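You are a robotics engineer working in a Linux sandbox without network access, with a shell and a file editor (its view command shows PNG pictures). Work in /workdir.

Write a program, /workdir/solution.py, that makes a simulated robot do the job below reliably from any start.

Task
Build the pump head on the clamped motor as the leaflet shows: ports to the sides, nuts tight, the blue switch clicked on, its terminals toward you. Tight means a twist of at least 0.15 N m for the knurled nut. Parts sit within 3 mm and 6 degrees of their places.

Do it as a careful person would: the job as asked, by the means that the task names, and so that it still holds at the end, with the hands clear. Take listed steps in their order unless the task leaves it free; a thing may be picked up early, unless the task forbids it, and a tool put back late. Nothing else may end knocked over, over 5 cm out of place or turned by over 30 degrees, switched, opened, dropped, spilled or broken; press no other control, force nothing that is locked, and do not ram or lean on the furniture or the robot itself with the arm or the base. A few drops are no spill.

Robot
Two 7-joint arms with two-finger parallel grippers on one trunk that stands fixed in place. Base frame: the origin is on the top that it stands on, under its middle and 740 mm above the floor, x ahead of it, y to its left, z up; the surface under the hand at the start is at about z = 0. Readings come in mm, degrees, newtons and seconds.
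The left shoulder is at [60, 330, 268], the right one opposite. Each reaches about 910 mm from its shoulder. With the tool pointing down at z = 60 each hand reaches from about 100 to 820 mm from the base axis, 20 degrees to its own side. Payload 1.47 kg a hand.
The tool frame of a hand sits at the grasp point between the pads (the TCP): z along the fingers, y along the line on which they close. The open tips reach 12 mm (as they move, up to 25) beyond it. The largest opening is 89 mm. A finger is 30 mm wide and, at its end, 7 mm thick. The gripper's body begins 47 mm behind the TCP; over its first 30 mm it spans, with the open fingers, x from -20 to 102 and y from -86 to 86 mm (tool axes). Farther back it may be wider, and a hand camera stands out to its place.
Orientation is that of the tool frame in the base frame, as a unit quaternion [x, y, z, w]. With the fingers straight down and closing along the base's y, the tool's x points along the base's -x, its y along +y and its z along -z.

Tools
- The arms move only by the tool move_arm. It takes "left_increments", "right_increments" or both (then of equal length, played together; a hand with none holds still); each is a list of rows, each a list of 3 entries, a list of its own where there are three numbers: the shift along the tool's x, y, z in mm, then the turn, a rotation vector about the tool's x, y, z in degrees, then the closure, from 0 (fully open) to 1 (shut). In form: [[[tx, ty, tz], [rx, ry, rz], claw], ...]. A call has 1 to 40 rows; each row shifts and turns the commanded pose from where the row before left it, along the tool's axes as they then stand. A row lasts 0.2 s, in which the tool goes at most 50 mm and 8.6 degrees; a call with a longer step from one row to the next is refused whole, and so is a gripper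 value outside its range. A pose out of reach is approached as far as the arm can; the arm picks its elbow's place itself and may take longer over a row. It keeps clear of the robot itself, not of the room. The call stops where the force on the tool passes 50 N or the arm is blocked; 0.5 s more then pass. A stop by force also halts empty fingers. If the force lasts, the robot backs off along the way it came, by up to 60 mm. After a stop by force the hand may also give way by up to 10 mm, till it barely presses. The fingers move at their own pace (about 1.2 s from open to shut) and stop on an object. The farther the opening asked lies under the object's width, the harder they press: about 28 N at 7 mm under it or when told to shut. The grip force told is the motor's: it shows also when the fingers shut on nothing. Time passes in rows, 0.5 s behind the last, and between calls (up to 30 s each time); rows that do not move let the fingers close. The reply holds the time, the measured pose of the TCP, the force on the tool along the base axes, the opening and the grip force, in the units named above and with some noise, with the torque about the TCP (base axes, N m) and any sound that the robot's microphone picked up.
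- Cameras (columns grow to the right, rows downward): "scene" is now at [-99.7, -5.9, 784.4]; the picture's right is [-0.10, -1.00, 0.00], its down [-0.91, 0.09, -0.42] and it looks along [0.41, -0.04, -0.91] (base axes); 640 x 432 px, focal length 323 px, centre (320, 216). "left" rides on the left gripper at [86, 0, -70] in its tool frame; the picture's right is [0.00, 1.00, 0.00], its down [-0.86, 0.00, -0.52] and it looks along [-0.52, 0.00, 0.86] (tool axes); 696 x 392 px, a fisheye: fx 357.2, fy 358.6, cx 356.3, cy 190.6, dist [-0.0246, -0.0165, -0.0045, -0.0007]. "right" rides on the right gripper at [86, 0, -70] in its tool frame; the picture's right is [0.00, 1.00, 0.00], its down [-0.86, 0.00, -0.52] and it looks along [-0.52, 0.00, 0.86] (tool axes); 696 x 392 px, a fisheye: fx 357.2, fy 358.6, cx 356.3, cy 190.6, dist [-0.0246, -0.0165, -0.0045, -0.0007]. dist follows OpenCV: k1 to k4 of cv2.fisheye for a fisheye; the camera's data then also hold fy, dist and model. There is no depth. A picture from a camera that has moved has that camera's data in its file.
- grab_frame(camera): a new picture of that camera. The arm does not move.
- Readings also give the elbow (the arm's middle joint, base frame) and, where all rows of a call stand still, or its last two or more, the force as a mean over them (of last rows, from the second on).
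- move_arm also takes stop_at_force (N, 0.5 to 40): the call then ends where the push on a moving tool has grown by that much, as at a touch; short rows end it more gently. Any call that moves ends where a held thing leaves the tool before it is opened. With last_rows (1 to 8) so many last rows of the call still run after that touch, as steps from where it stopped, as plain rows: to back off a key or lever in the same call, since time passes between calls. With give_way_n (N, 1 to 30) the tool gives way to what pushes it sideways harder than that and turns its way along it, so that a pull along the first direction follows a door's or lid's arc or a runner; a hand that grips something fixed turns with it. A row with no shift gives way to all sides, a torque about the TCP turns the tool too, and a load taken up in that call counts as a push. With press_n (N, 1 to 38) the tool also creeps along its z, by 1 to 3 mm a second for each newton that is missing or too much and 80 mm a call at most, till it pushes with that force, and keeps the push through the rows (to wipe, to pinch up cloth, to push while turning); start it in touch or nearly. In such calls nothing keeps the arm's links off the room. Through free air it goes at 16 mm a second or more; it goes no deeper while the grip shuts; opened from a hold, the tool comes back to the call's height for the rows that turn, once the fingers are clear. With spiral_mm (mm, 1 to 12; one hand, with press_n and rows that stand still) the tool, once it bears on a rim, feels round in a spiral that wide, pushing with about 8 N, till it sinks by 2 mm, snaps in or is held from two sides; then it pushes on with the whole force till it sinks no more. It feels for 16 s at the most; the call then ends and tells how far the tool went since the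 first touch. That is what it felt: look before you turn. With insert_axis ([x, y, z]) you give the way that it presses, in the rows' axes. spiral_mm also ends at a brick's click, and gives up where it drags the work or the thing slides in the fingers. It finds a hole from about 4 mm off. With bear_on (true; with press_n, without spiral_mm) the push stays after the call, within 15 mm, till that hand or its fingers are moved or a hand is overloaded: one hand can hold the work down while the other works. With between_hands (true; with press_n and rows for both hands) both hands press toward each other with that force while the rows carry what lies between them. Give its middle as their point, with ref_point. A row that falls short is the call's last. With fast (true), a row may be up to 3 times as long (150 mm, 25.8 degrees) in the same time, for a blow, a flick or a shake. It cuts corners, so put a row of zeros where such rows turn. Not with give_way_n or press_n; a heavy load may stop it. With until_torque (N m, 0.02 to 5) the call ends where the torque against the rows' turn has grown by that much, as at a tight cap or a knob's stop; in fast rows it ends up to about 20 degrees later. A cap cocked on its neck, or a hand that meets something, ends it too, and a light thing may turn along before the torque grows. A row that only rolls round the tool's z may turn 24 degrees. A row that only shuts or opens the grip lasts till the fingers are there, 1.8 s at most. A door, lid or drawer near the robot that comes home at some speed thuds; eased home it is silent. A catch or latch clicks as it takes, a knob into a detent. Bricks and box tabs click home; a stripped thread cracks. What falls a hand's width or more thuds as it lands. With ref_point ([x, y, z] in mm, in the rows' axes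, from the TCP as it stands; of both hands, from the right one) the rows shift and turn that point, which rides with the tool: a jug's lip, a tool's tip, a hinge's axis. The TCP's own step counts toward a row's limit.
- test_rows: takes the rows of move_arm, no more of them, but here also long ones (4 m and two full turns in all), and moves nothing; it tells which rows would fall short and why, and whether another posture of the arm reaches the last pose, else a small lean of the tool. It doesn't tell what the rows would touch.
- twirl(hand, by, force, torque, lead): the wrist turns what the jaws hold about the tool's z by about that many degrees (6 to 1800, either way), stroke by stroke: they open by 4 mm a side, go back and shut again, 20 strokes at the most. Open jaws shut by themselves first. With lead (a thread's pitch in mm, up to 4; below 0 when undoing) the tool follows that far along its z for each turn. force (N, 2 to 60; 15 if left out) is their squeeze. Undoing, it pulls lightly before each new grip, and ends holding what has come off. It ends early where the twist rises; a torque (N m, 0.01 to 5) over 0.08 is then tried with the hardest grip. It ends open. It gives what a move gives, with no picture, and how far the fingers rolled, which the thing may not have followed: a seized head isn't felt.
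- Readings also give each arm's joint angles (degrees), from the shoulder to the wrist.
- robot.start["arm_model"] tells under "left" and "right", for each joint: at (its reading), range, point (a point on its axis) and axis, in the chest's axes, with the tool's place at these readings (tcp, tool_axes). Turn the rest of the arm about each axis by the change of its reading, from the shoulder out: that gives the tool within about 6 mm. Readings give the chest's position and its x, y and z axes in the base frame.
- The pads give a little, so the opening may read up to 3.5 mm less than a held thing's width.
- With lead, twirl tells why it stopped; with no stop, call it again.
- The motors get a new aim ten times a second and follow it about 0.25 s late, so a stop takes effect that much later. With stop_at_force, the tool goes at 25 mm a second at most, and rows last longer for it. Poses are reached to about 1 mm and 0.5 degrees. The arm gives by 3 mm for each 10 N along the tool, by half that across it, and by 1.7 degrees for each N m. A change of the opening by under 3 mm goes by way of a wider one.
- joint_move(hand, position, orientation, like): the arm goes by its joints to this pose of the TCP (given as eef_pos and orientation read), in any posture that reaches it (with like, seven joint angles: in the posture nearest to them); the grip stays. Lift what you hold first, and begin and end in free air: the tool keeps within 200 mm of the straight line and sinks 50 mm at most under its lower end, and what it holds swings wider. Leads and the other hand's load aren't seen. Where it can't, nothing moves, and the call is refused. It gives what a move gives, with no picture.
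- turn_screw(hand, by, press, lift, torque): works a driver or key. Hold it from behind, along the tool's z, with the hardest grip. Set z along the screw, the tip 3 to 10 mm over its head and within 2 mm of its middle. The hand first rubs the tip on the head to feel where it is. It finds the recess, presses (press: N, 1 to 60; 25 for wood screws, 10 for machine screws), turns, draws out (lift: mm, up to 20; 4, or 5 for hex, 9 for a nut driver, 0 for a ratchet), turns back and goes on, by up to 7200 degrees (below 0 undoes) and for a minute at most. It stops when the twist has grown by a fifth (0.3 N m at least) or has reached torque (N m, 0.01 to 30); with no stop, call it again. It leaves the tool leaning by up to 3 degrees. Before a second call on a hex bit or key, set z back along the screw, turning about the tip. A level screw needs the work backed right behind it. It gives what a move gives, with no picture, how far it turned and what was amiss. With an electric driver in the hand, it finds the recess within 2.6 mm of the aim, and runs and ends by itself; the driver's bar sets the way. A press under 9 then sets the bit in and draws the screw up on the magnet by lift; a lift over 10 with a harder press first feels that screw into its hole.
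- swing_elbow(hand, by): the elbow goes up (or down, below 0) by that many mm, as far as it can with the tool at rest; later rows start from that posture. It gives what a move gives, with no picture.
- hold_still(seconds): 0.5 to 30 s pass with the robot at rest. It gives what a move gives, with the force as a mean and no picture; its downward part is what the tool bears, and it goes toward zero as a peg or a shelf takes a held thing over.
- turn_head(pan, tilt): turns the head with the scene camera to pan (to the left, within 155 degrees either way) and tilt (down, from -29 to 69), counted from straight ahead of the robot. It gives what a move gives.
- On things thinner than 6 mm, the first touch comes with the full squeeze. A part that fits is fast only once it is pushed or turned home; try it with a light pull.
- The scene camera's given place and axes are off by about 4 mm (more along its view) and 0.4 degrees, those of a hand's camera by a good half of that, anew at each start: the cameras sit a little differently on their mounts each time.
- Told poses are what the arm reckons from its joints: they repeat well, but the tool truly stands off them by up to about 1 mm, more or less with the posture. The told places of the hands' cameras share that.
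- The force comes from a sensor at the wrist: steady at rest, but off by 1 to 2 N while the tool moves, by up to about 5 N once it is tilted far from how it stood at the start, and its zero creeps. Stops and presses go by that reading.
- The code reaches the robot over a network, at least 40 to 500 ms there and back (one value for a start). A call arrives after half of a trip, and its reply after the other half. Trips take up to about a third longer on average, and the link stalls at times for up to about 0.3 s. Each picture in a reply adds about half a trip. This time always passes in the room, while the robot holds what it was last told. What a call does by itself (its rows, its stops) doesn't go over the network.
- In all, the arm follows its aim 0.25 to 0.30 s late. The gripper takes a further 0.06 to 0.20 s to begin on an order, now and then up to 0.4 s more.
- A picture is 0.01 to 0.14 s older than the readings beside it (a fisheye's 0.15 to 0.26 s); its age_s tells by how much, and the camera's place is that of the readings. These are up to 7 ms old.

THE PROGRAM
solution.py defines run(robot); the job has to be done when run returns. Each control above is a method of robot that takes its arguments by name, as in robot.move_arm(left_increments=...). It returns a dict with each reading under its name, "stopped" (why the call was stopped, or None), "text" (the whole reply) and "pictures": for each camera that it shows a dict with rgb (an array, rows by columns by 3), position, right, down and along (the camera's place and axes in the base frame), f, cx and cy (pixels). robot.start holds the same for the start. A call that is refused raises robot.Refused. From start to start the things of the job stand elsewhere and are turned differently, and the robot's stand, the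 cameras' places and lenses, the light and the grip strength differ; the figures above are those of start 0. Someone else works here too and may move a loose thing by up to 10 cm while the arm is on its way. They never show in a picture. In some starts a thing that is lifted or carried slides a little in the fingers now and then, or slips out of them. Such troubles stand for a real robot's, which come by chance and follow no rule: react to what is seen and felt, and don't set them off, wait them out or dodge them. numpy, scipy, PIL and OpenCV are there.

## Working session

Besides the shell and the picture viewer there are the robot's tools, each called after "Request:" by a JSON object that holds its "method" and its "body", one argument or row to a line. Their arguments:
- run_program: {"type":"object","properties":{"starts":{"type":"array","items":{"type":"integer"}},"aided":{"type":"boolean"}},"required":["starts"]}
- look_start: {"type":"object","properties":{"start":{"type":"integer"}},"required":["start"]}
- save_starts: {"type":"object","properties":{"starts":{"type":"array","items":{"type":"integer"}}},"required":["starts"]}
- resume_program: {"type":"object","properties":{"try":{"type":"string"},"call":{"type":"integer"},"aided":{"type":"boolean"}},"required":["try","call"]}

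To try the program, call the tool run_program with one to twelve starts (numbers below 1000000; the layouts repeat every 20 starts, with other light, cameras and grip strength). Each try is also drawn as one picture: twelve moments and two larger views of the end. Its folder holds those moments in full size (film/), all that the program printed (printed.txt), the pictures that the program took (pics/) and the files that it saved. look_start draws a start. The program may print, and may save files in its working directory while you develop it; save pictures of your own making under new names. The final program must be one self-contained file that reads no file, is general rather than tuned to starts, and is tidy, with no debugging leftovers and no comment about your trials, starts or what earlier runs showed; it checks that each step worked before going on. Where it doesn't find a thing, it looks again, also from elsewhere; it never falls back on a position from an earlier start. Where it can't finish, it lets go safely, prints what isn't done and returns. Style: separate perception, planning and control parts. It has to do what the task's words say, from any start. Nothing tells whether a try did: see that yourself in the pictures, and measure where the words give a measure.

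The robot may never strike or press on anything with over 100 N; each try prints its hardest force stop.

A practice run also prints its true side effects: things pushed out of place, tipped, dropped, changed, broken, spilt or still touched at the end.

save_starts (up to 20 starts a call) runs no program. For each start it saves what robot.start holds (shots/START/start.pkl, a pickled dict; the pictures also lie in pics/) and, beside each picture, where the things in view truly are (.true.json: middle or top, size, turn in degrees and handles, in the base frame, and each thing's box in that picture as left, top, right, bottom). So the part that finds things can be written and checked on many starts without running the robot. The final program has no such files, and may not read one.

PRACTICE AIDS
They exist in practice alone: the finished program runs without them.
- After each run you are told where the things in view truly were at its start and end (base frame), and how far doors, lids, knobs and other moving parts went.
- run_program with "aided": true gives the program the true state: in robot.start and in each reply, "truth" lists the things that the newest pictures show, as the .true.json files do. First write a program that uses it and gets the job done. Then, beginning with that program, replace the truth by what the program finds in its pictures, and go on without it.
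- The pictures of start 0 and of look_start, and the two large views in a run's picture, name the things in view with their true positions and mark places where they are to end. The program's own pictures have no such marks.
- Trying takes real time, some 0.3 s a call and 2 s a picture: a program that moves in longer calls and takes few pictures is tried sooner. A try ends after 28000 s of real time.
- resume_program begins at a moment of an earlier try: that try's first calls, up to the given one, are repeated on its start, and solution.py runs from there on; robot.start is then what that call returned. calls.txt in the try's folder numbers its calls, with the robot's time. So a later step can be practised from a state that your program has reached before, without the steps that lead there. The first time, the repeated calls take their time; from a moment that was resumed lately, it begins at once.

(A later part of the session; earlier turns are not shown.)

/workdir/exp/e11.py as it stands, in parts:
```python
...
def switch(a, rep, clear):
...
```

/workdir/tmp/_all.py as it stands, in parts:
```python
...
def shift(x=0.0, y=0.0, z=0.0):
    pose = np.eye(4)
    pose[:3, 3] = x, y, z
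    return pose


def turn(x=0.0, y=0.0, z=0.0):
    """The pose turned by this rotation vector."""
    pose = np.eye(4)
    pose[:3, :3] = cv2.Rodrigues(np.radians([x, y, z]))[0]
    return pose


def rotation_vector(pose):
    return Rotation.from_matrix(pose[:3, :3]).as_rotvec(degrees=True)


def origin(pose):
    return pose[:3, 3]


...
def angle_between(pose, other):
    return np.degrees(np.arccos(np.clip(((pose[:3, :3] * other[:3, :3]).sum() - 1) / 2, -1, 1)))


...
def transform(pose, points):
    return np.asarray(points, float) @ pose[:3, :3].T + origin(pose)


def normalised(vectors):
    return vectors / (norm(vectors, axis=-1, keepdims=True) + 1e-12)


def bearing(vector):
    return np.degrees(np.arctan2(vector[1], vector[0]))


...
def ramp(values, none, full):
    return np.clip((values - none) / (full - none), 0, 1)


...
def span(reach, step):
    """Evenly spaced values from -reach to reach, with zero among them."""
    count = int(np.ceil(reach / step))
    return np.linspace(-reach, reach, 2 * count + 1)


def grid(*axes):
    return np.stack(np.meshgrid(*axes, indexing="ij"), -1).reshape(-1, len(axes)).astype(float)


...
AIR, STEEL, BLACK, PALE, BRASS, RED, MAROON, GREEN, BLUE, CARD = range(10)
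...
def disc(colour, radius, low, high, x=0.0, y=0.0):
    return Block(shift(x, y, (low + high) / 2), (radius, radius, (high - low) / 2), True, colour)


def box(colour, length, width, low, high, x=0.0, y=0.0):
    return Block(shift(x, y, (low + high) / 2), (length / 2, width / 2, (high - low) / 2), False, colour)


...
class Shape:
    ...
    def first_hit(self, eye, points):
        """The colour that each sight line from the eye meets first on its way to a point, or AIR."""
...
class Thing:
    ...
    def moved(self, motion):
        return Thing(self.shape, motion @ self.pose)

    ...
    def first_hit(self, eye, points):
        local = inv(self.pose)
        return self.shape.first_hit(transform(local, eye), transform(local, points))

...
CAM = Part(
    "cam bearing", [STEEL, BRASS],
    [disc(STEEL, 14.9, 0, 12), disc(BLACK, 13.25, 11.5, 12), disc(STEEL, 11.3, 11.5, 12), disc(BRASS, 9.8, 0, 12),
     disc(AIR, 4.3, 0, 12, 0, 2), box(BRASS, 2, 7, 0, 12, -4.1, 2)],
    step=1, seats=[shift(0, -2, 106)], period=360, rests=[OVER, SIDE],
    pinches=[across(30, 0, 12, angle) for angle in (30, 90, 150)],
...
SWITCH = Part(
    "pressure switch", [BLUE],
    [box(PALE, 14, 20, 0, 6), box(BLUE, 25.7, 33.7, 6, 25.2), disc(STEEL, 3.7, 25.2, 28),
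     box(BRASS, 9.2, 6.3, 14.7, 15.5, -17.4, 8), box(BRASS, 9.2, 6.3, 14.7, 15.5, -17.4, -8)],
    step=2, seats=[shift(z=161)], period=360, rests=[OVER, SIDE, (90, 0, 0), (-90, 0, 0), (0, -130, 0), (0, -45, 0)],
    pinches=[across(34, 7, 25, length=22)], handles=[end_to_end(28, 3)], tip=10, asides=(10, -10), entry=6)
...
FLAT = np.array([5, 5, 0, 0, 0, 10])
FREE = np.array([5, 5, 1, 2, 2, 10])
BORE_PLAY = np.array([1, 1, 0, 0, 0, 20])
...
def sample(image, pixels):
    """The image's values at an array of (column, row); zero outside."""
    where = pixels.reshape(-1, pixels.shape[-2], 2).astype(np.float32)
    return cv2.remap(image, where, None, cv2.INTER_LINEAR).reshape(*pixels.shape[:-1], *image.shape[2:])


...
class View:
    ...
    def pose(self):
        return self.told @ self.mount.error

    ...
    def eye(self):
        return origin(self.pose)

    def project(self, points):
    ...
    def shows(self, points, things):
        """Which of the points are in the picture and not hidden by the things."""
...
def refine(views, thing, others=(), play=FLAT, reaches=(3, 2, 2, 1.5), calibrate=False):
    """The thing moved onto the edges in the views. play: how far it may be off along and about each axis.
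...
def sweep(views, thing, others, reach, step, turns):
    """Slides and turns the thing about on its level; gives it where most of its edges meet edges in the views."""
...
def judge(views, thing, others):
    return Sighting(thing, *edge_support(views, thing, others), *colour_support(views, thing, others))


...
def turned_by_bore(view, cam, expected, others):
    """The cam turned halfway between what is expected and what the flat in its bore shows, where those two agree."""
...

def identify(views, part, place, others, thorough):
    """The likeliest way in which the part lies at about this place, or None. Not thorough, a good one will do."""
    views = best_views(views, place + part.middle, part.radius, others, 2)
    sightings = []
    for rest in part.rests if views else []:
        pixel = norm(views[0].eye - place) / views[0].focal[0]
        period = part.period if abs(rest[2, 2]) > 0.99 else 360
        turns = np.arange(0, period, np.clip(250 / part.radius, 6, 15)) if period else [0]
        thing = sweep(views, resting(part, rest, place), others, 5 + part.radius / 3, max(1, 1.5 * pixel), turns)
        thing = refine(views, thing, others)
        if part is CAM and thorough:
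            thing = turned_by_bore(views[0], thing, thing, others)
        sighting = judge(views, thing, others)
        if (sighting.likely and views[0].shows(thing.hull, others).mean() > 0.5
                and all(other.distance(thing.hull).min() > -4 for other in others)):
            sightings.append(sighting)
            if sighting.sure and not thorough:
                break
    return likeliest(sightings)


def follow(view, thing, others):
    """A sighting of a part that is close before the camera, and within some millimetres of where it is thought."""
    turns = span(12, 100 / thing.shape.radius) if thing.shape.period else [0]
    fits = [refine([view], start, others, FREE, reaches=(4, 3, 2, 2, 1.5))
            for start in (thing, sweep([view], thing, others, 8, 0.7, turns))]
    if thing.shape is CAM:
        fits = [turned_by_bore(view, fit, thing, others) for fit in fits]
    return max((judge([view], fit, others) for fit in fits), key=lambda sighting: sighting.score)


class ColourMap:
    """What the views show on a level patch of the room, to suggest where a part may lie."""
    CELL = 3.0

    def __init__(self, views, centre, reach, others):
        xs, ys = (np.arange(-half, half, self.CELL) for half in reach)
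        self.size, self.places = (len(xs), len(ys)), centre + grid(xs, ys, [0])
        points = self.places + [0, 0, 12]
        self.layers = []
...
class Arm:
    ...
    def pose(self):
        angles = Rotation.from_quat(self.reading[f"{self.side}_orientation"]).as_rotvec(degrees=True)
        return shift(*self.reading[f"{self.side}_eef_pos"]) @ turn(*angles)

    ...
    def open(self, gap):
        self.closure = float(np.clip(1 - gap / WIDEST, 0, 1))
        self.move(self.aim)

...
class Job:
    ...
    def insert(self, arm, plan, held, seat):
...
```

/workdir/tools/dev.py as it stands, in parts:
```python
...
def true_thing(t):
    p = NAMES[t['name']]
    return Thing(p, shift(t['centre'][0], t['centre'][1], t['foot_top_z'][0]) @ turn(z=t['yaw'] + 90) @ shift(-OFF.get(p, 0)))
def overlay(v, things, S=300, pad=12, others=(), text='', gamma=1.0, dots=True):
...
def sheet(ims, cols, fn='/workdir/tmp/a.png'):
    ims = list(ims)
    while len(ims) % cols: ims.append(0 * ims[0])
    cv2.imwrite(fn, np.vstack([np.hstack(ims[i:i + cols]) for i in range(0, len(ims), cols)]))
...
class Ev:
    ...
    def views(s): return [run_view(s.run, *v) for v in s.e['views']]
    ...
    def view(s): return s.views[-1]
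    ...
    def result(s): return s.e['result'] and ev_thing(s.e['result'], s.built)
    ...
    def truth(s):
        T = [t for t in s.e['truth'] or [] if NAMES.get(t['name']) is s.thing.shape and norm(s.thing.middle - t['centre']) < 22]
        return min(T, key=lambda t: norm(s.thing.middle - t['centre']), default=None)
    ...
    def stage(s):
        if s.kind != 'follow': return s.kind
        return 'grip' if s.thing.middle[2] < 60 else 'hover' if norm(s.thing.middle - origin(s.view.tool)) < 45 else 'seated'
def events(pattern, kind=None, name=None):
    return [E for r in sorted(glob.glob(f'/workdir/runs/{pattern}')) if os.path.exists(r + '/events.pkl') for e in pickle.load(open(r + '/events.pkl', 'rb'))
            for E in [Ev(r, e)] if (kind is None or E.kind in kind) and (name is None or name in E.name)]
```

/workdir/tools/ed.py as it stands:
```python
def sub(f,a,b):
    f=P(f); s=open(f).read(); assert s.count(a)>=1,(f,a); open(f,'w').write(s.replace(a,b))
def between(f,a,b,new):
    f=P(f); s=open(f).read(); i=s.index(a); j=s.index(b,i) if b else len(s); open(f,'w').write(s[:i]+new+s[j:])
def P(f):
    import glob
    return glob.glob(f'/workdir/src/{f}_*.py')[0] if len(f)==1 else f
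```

```bash
cd /workdir; cat > tmp/sw2.py <<'E'
import sys; sys.path.insert(0,'/workdir/tools')
from dev import *
ims=[]; EV=[]
for E in events('0[12][28]*',('follow','identify'),'switch'):
    if not E.result or not E.truth or E.truth['tilt']>5: continue
    T=true_thing(E.truth); D=inv(T.pose)@E.result.pose; eye=transform(inv(T.pose),E.view.eye); EV.append(E)
    if __name__=='__main__':
      print(E.tag,E.stage[:4],'T' if eye[0]<0 else '-',origin(D).round(1),round(bearing(D[:,0]),1),end=' | ')
      if E.tag in ('022:2:497','022:2:501','022:21:496','022:21:500','022:2:543','022:2:547'): ims.append(overlay(E.view,E.result,S=340,pad=8,others=E.others,text=f'{E.tag} {E.stage}',gamma=.6))
if __name__=='__main__': sheet(ims,3)
E
python3 tmp/sw2.py | sed -E 's/  +/ /g; s/\[ /[/g'
```

```text
018:0:828 iden T [0.1 -0.1 0. ] -179.5 | 018:0:833 iden T [-0.2 0.2 0. ] 0.2 | 018:0:838 iden T [0.2 0. 0. ] -179.7 | 018:0:843 iden T [0.1 0.1 0. ] 0.5 | 018:0:848 iden T [0.1 0. 0. ] -180.0 | 018:0:853 iden T [-0. 0.3 0. ] 0.3 | 018:0:858 iden T [0. -0. 0.] -179.9 | 018:0:863 iden T [-0.2 -0.1 0. ] 0.4 | 018:0:868 iden T [-0.3 -0.2 0. ] 0.1 | 018:0:874 grip T [0.2 -0.5 0.6] 1.2 | 018:0:878 hove T [0.8 -0.9 0.6] -0.0 | 018:0:888 seat T [0.9 -1. -0.1] -0.1 | 018:1:1060 iden - [-0.8 1.1 0. ] 0.2 | 018:1:1066 grip - [-3.2 0.5 -1.2] 1.1 | 018:1:1070 hove - [-4.3 -0.3 -1.7] -0.3 | 018:1:1081 seat - [-1.9 0.4 0.6] 0.2 | 018:3:902 iden - [-0.7 -0.5 0. ] -0.0 | 018:3:908 grip - [-3.3 -0.1 -1.2] -0.2 | 018:3:929 iden - [-1.2 0.3 0. ] -0.3 | 018:3:935 grip - [-3.6 -0.2 -1.3] -0.1 | 018:3:939 hove - [-1.4 0.2 -0. ] -2.2 | 018:3:950 seat - [-0.4 -0.7 0.3] -0.6 | 018:5:673 iden - [-1.3 -1.1 0. ] -0.5 | 018:5:679 grip - [-3.5 -0.3 -0.7] -2.1 | 018:5:683 hove - [-3.2 0.6 -1.3] -2.5 | 018:5:694 seat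 - [-0.3 -0.7 -0.1] -0.2 | 018:6:652 iden T [0.2 0.1 0. ] -0.3 | 018:6:658 grip T [-0.4 0.1 0.6] -0.4 | 018:6:662 hove T [0.3 0.6 0.1] -0.2 | 018:6:672 seat T [0.9 -1.4 -0.1] -0.0 | 022:10:472 iden T [1.9 -0.5 0. ] 179.5 | 022:10:478 grip T [2.3 -0.7 0.5] 178.4 | 022:10:482 hove T [1.6 -0.2 -0. ] 176.4 | 022:10:493 seat T [0.8 -0.2 -0.1] 178.6 | 022:13:607 iden - [-0.5 1.2 0. ] -0.7 | 022:13:613 grip - [-3. 1.2 -0.5] -1.1 | 022:13:617 hove - [-2.3 -1.8 -0.6] -0.8 | 022:13:628 seat - [-0. -0.7 0.1] 0.2 | 022:14:592 iden T [-0.6 -1.6 0. ] -179.7 | 022:14:597 iden T [-0.4 -1.8 0. ] 0.0 | 022:14:602 iden T [-0.5 -1.4 0. ] -0.1 | 022:14:608 grip T [-0. -1.2 0.5] 0.1 | 022:14:612 hove T [-1.7 0.7 0.1] 0.0 | 022:14:622 seat T [-1.1 -0.2 0.1] -0.6 | 022:15:518 iden - [0.5 -0.7 0. ] 0.6 | 022:15:524 grip - [1.2 -1.3 0.2] 0.5 | 022:15:528 hove - [0.7 -0.6 0. ] 0.1 | 022:15:539 seat - [1.3 -1. 0.4] 0.8 | 022:18:511 iden - [0.4 -0.6 0. ] -0.0 | 022:18:516 grip - [-1.1 -1. -0.8] -0.1 | 022:18:520 hove - [-3. 0.6 -0.8] 0.8 | 022:18:531 seat - [-1.4 0.8 -0.1] 0.5 | 022:2:491 iden - [-0. -0.1 0. ] -0.5 | 022:2:497 grip - [-1.6 -0. -0.5] -2.5 | 022:2:501 hove - [-2.7 1.6 -1.2] -3.2 | 022:2:509 hove - [-3.2 1. -0.7] -3.2 | 022:2:517 hove - [-3.2 0.5 -0. ] -3.6 | 022:2:537 iden T [0.1 1.2 0. ] -0.2 | 022:2:543 grip T [1.6 0.2 0.1] -0.8 | 022:2:547 hove T [1.1 0.6 1.4] -0.9 | 022:2:557 seat T [0.8 -1.3 0. ] -0.9 | 022:21:490 iden - [-1.9 -0.3 0. ] -0.1 | 022:21:496 grip - [-4.1 -0.8 -0.9] 0.2 | 022:21:500 hove - [-2.7 0.2 -1. ] -2.5 | 022:21:511 seat - [-0.2 -1.4 0.1] -0.2 | 022:4:499 iden - [-0.6 -0.3 0. ] -0.2 | 022:4:505 grip - [-2.1 -0.9 -0.5] -0.5 | 022:4:509 hove - [-2. -0.8 -0.5] 0.3 | 022:4:520 seat - [1.4 -0.7 0.5] 0.9 | 022:9:899 iden - [-2.1 0.3 0. ] -0.2 | 022:9:905 grip - [-3.1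 1.6 -0.1] -2.8 | 022:9:909 hove - [-3. 2.4 -0.9] -3.3 | 022:9:920 seat - [-0.9 1.1 0.7] -0.5 | 
```

View /workdir/tmp/a.png

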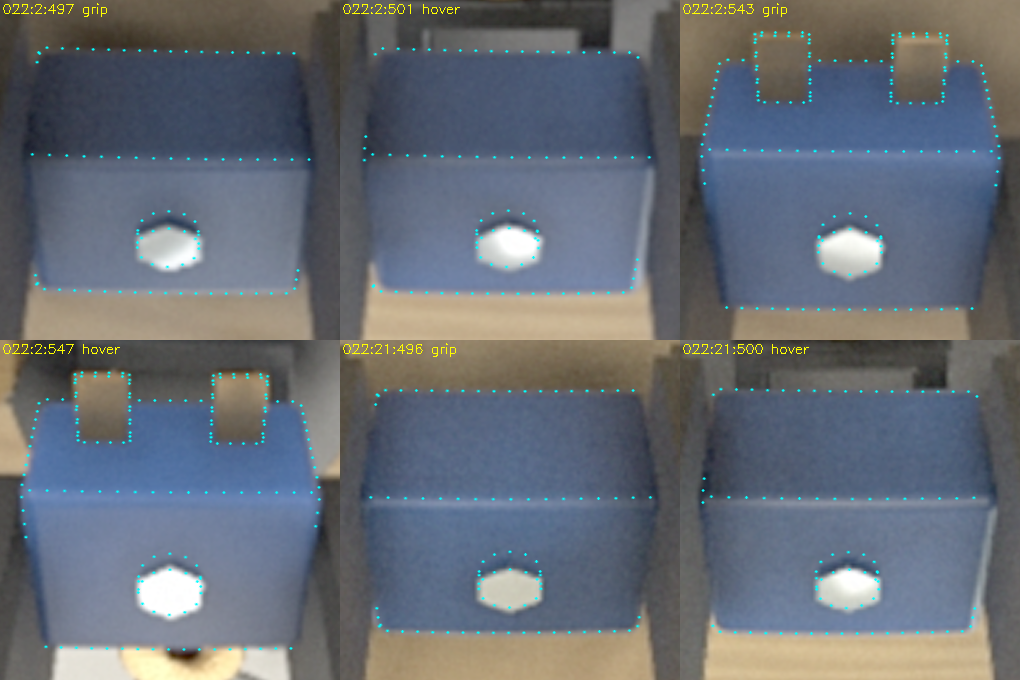

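```bash
cd /workdir; python3 - <<'E'
exec(open('/workdir/tools/ed.py').read())
sub('d','def identify(','''def facing_as_shown(view, switch, others):
    """The switch, or the same turned about: whichever has its terminals where the view has no blue before its body."""
    def evidence(thing, twin):
        points = transform(thing.pose, grid(np.arange(-21, -13), [-10, -9, -8, -7, -6, 6, 7, 8, 9, 10], [15.1]))
        points = points[view.shows(points, [twin, *others])]
        if not len(points):
            return 0
        before_blue = twin.first_hit(view.eye, points + 50 * normalised(points - view.eye)) == BLUE
        red, blue, _ = sample(view.tones, view.project(points)).T
        return before_blue @ (2 * ramp(red - blue, -0.05, 0.4) - 1)

    turned = Thing(SWITCH, switch.pose @ turn(z=180))
    return turned if evidence(turned, switch) > evidence(switch, turned) + 4 else switch


def identify(''')
sub('d','''            thing = turned_by_bore(views[0], thing, thing, others)
''','''            thing = turned_by_bore(views[0], thing, thing, others)
        if part is SWITCH and abs(rest[2, 0]) < 0.1:
            thing = refine(views, facing_as_shown(views[0], thing, others), others)
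''')
between('d','def follow(','class ColourMap','''def follow(view, thing, others):
    """A sighting of a part that is between the fingers, within some millimetres of where it is thought.

    The pads set the switch square, so that its turn is known.
    """
    may_turn = bool(thing.shape.period) and thing.shape is not SWITCH
    starts = thing, sweep([view], thing, others, 8, 0.7, span(12 * may_turn, 100 / thing.shape.radius))
    fits = [refine([view], start, others, np.r_[HELD_PLAY, 10 * may_turn], reaches=(4, 3, 2, 2, 1.5)) for start in starts]
    if thing.shape is CAM:
        fits = [turned_by_bore(view, fit, thing, others) for fit in fits]
    if thing.shape is SWITCH:
        fits = [facing_as_shown(view, fit, others) for fit in fits]
    return max((judge([view], fit, others) for fit in fits), key=lambda sighting: sighting.score)


''')
sub('c','FREE = np.array([5, 5, 1, 2, 2, 10])','HELD_PLAY = np.array([5, 5, 1, 2, 2])')
sub('b','''box(BLUE, 25.7, 33.7, 6, 25.2), disc(STEEL, 3.7, 25.2, 28),''','''box(BLUE, 25, 33.3, 6.5, 25.5), disc(STEEL, 3.7, 25.5, 27.9),''')
sub('b','[box(PALE, 14, 20, 0, 6), ','[box(PALE, 14, 20, 0, 6.5), ')
E
cat > tmp/sw3.py <<'E'
import sys; sys.path.insert(0,'/workdir/tmp')
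from sw2 import *
import collections
R=collections.defaultdict(list)
for E in EV:
    T=true_thing(E.truth); side='T' if transform(inv(T.pose),E.view.eye)[0]<0 else '-'
    if E.stage=='seated': continue
    if E.stage=='identify': s=identify(E.views,SWITCH,origin(E.thing.pose),E.others,True)
    else:
        st=T.moved(shift(1,-1,0)); s=follow(E.view,st,E.others)
        s2=follow(E.view,Thing(SWITCH,st.pose@turn(z=180)),E.others); assert angle_between(s2.thing.pose,T.pose)<10,E.tag
    D=inv(T.pose)@s.thing.pose; R[E.stage,side].append([*origin(D),*rotation_vector(D),s.edges])
for k,v in sorted(R.items()): v=np.array(v); print(k,len(v),v.mean(0),v.std(0))
bad=n=0
for E in events('022*',('search',)):
    if len(E.e['views'])<10: continue
    t=[e for e in EV if e.run==E.run][0].truth; T=true_thing(t); s=identify(E.views,SWITCH,T.foot,E.others,False)
    print(E.tag, s and round(angle_between(s.thing.pose,T.pose)),end=' | '); del E.views
E
OMP_NUM_THREADS=1 python3 tmp/sw3.py
```

```text
('grip', '-') 11 [-0.88 -0.48  0.42 -0.18 -0.05 -0.    0.58] [1.23 0.91 0.4  0.63 1.34 0.   0.04]
('grip', 'T') 5 [ 0.2  -0.34  0.79  0.03  0.68  0.    0.61] [0.99 0.79 0.31 0.35 1.1  0.   0.03]
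('hover', '-') 12 [-0.95 -0.4   0.42 -0.41  0.65  0.    0.55] [0.63 0.58 0.36 0.97 0.92 0.   0.03]
('hover', 'T') 5 [-0.51  0.62  1.   -0.    0.62 -0.    0.58] [1.27 0.8  0.46 0.34 0.51 0.   0.05]
('identify', '-') 11 [-0.45 -0.06  0.    0.    0.   -0.15  0.67] [0.79 0.68 0.   0.   0.   0.31 0.04]
('identify', 'T') 15 [-0.11 -0.22  0.    0.    0.    0.26  0.73] [0.58 0.74 0.   0.   0.   0.28 0.05]
022:10:95 1 | 022:13:99 1 | 022:14:99 180 | 022:15:95 0 | 022:18:99 0 | 022:2:95 1 | 022:21:95 1 | 022:4:91 1 | 022:9:99 3 | 
```

```bash
cd /workdir; wc -l src/*.py; cat src/h_job.py
```

```text
   87 src/a_geometry.py
  359 src/b_shapes.py
  221 src/c_perception.py
  246 src/d_finding.py
   93 src/e_bench.py
  321 src/f_planning.py
  129 src/g_control.py
  298 src/h_job.py
 1754 total


# ======================================================================================================
# The job
# ======================================================================================================

ATTEMPTS, PATIENCE = 30, 1200  # for one part; seconds
SEAT_TOLERANCE = 2.2
THREAD_PITCH = 0.8
# In N m. The fingers slip on the knurl at about the firm torques; if they do, one of the least has to be felt.
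SNUG_TORQUE, FIRM_TORQUES, LEAST_TORQUES = 0.12, (0.2, 0.22), (0.19, 0.18, 0.17, 0.16, 0.16)


class Unfinished(Exception):
    """The job can't go on."""


class Job:
    def __init__(self, robot):
        self.robot = robot
        self.arms = {side: Arm(robot, side) for side in ARM_BASES}
        self.bench, self.last_place, self.stations, self.ruled_out = None, np.zeros(3), [], []

    def carry_out(self):
        self.survey()
        for part, seat in STEPS:
            self.install(part, seat)

    @property
    def clock(self):
        return max(arm.reading["clock"] for arm in self.arms.values())

    def left_to_do(self):
        return [part.name for part, _ in STEPS[len(self.bench.built) if self.bench else 0:]]

    # Getting about

    def arm(self, side):
        """The arm of this side, once the other one is out of its way."""
        for arm in self.arms.values():
            if arm.side != side:
                self.park(arm)
        return self.arms[side]

    def park(self, arm):
        if not arm.parked:
            try:
                self.travel(arm, park_pose(arm.side), arm.gap)
            except Mishap:
                arm.rise()
            arm.park()

    def travel(self, arm, goal, gap, held=None):
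        path = route(arm.side, arm.aim, goal, (arm.gap, gap), obstacles(self.bench, arm.side), held)
        if path is None:
            raise Mishap("there is no free way for the hand")
        if abs(gap - arm.gap) > 2:
            arm.move(path[0])
            arm.open(gap)
        arm.move(*path)

    def look_from(self, side, pose):
        """A list of the view from this pose; an empty one if the hand can't get there."""
        things = obstacles(self.bench, side)
        if reach_cost(side, pose) == np.inf or clearance(arm_spheres(side, pose, WIDEST), things, 15) < 15:
            return []
        arm = self.arm(side)
        path = route(side, arm.aim, pose, (arm.gap, WIDEST), things)
        if path is None or not arm.can_follow(path):
            return []
        self.travel(arm, pose, WIDEST)
        return [arm.look()]

    # Finding things

    def survey(self):
        views = []
        for arm in self.arms.values():
            arm.park()
        for arm in self.arms.values():
            for pose in survey_poses(arm.side):
                arm.move(*route(arm.side, arm.aim, pose, (WIDEST, WIDEST), []))
                views.append(arm.look())
            arm.park()
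        views.append(View(self.robot.grab_frame(camera="scene")["pictures"]["scene"], Mount()))
        motor = find_motor(views)
        if motor is None:
            raise Unfinished("the motor can't be found")
        self.bench = Bench(motor, find_furnishings(views, motor))
        for side in self.arms:
            if close_views := [view for pose in motor_poses(side, self.bench) for view in self.look_from(side, pose)]:
                self.bench.stack = calibrate_by(close_views, self.bench.stack)
        self.bench.search(views[:-1])
        self.last_place = origin(motor.pose)

    def find(self, part):
        """The loose parts of this kind, the nearest first. While one is missing, looks from one station after another."""
        while self.bench.missing()[part]:
            self.stations = self.stations or 2 * search_poses(self.bench, self.last_place)
            self.bench.search(self.look_from(*self.stations.pop(0)))
            if not self.stations:
                raise Unfinished(f"a {part.name} can't be found")
        return sorted(self.bench.lying_about(part), key=lambda thing: norm(thing.middle - self.last_place))

    def choose(self, plans):
        """The first plan for which there is a free way that the arm can follow."""
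        barred = []
        for plan in takewhile(lambda _: len(barred) < 40, plans):
            if any(map(plan.resembles, self.ruled_out)) or any(plan.needs(*stance) for stance in barred):
                continue
            arm, things = self.arm(plan.side), obstacles(self.bench, plan.side, plan.thing)
            ready = plan.pick @ shift(z=-STAND_OFF)
            fetch = route(arm.side, arm.aim, ready, (arm.gap, max(pick_gaps(plan.width))), things)
            if not (fetch and arm.can_follow([*fetch, plan.pick])):
                barred.append((arm.side, plan.pick))
                continue
            bring = route(arm.side, plan.pick, shift(z=STAND_OFF) @ plan.put, [plan.width] * 2, things, plan.held)
            if bring and arm.can_follow([*fetch, *bring, plan.put]):
                return plan
            barred.append((arm.side, plan.put if bring else plan.pick))
        return None

    def approach(self, things, seat):
        """Brings a hand before one of these like parts. Gives the plan if it agrees with what is seen from there."""
        plan = self.choose(plans_for(self.bench, things, seat))
        self.last_place = (plan.thing if plan else things[0]).foot
        if plan is None:
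            self.bench.loose.remove(things[0])
            self.ruled_out.clear()
            raise Mishap("it can't be reached")
        arm, gaps = self.arm(plan.side), pick_gaps(plan.width)
        self.travel(arm, plan.pick @ shift(z=-STAND_OFF), max(gaps))
        seen = self.bench.check_around(arm.look(), plan.thing)
        if seen and seen.matches(plan.thing, 7, 10):
            self.stations.clear()
            plan = plan.following(seen)
            if stance_cost(arm.side, plan.pick, gaps, obstacles(self.bench, arm.side, seen)) < np.inf:
                return plan
        return None

    # Handling parts

    def install(self, part, seat):
        """Handles such a part till it is seen home in its seat, and is made fast if it needs that."""
        self.ruled_out.clear()
        fitted, reason = False, "it doesn't get into its place"
        deadline = self.clock + PATIENCE
        for _ in takewhile(lambda _: self.clock < deadline or fitted, range(ATTEMPTS)):
            try:
                things = sorted(self.find(part), key=self.bench.height_on_seat)
                if self.bench.height_on_seat(things[0]) < SEAT_TOLERANCE and (fitted or part not in (NUT, SWITCH)):
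                    return self.bench.build_in(things[0])
                if plan := self.approach(things, seat):
                    fitted = False
                    self.handle(self.arms[plan.side], plan, seat)
                    fitted = plan.builds_in
            except (Mishap, self.robot.Refused) as mishap:
                reason = str(mishap)
                self.stand_clear()
        raise Unfinished(f"the {part.name} failed: {reason}")

    def handle(self, arm, plan, seat):
        """Takes the part and lets it go as planned. If that fails while it is held, it is put back."""
        try:
            held = self.take(arm, plan)
            if plan.builds_in:
                self.insert(arm, plan, held, seat)
            else:
                self.set_down(arm, plan.put, held)
        except (Mishap, self.robot.Refused):
            arm.wait(2)
            self.last_place = origin(arm.pose) * [1, 1, 0]
            if arm.holds:
                self.ruled_out.append(plan)
                self.set_down(arm, plan.pick, plan.held)
            raise

    def take(self, arm, plan):
        """Grips the part; gives it in the tool's frame."""
        arm.settle(plan.pick @ shift(z=-35))
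        short = arm.feel(35 * plan.pick[:3, 2], force=6)
        if short:
            arm.move(shift(z=1.5) @ arm.aim)
        if short < 3:
            arm.shut()
            view = arm.look()
            sighting = follow(view, plan.thing, self.bench.things(but=plan.thing))
            if abs(arm.gap - plan.width) < 4 and (sighting.borne_out or not plan.builds_in):
                self.bench.loose.remove(plan.thing)
                return sighting.thing.moved(inv(view.tool)) if plan.builds_in else plan.held
        self.ruled_out.append(plan)
        self.let_go(arm, max(pick_gaps(plan.width)))
        self.bench.check_around(arm.look(), plan.thing)
        raise Mishap("the fingers missed it")

    def let_go(self, arm, gap):
        arm.open(gap)
        arm.move(arm.aim @ shift(z=-STAND_OFF), stride=15)

    def set_down(self, arm, tool, held):
        self.travel(arm, shift(z=30) @ tool, arm.gap, held)
        arm.feel([0, 0, -31])
        self.last_place = held.moved(arm.pose).foot
        self.let_go(arm, max(pick_gaps(arm.gap)))
        self.bench.search([arm.look()])

    def insert(self, arm, plan, held, seat):
        part, height = held.shape, self.bench.height_on_seat(plan.thing)
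        if height == np.inf:
            above = STUD_TOP + ROUTE_MARGIN - seat[2, 3]
            self.travel(arm, shift(z=above - part.loose_at) @ plan.put, arm.gap, held)
            if arm.feel([0, 0, part.entry + 5 - above]):
                arm.move(shift(z=6) @ arm.aim)
        for attempt in range(3):
            if height < np.inf and attempt == 0:
                put = shift(z=-height) @ arm.aim
            else:
                held, put = self.line_up(arm, held, seat)
            if self.lower(arm, part, put[2, 3]):
                self.last_place = held.moved(put).foot
                if part is NUT:
                    self.tighten(arm, shift(*self.last_place[:2], put[2, 3]) @ DOWN, plan.width)
                self.let_go(arm, max(arm.gap, *put_gaps(plan.width)))
                return self.bench.search([arm.look()])
            arm.move(shift(z=put[2, 3] + part.entry + 5 - arm.aim[2, 3]) @ arm.aim, stride=5)
        raise Mishap("it doesn't go in")

    def line_up(self, arm, held, seat):
        """Sets the held part just over its seat. Gives how it lies in the hand, and the tool's pose once it is home."""
        view = arm.look()
        sighting = follow(view, held.moved(view.tool), [self.bench.stack])
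        part, held = held.shape, sighting.thing.moved(inv(view.tool))
        home = Thing(part, self.bench.stack_in_view(view, [sighting.thing]).pose @ seat).turned_like(sighting.thing)
        put = home.pose @ inv(held.pose)
        if not sighting.borne_out or clearance(arm_spheres(arm.side, put, arm.gap), [self.bench.stack], 1) < -1.5:
            raise Mishap("it has slid in the fingers")
        arm.settle(shift(z=part.entry + 4) @ put)
        return held, put

    def lower(self, arm, part, height):
        """Lowers the held part till the tool is at this height, feeling for the hole on the way. Gives if it got there."""
        def left():
            return arm.pose[2, 3] - height

        slack = part.entry - 2.5 if part is NUT else part.loose_at + 2.5
        arm.feel([0, 0, -left() - 3])
        if left() > slack:
            arm.feel_round(*((8, 2) if part is NUT else (12, 3)))
            if left() > 1 and part is not NUT:
                arm.feel([0, 0, -left() - 3])
        if left() < slack and part is SWITCH:
            arm.feel([0, 0, -10], force=15)
            fast = arm.feel([0, 0, 4], force=3)
            arm.feel([0, 0, -10], force=10)
            return bool(fast)
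        return left() < slack

    def tighten(self, arm, tool, width):
        """Runs the nut down and makes it tight, by swings of the wrist with the TCP at the place of this tool pose."""
        def twist():
            return to_polar(arm.side, arm.aim)[3]

        def swing(angle, torque):
            reached = arm.twirl(np.clip(twist() + TWIRL_TWIST, 30, angle), torque, THREAD_PITCH)
            if not width < arm.gap < width + 14:
                self.let_go(arm, width + 14)
                raise Mishap("it has left the fingers")
            half_way = turn(z=(twist() - TWIRL_TWIST) / 2)
            arm.move(arm.aim @ half_way, arm.aim @ half_way @ half_way,
                     from_polar(arm.side, *to_polar(arm.side, tool)[:3], TWIRL_TWIST))
            return reached

        if any(swing(2 * TWIRL_TWIST, SNUG_TORQUE) for _ in range(16)):
            reached = [swing(90, torque) for torque in FIRM_TORQUES]
            if any(reached) or any(swing(90, torque) for torque in LEAST_TORQUES):
                return
        self.let_go(arm, width + 14)
        raise Mishap("it doesn't get tight")

    def stand_clear(self):
        for arm in self.arms.values():
            if arm.holds:
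                arm.feel([0, 0, -arm.aim[2, 3]])
                self.let_go(arm, arm.gap + 8)
            self.park(arm)


def run(robot):
    job = Job(robot)
    try:
        job.carry_out()
        print("The pump head is built.")
    except (Unfinished, Mishap, robot.Refused) as reason:
        print(f"Stopped, as {reason}. Not fitted: {', '.join(job.left_to_do())}.")
    try:
        job.stand_clear()
    except (Mishap, robot.Refused) as reason:
        print(f"A hand couldn't be parked: {reason}.")
```

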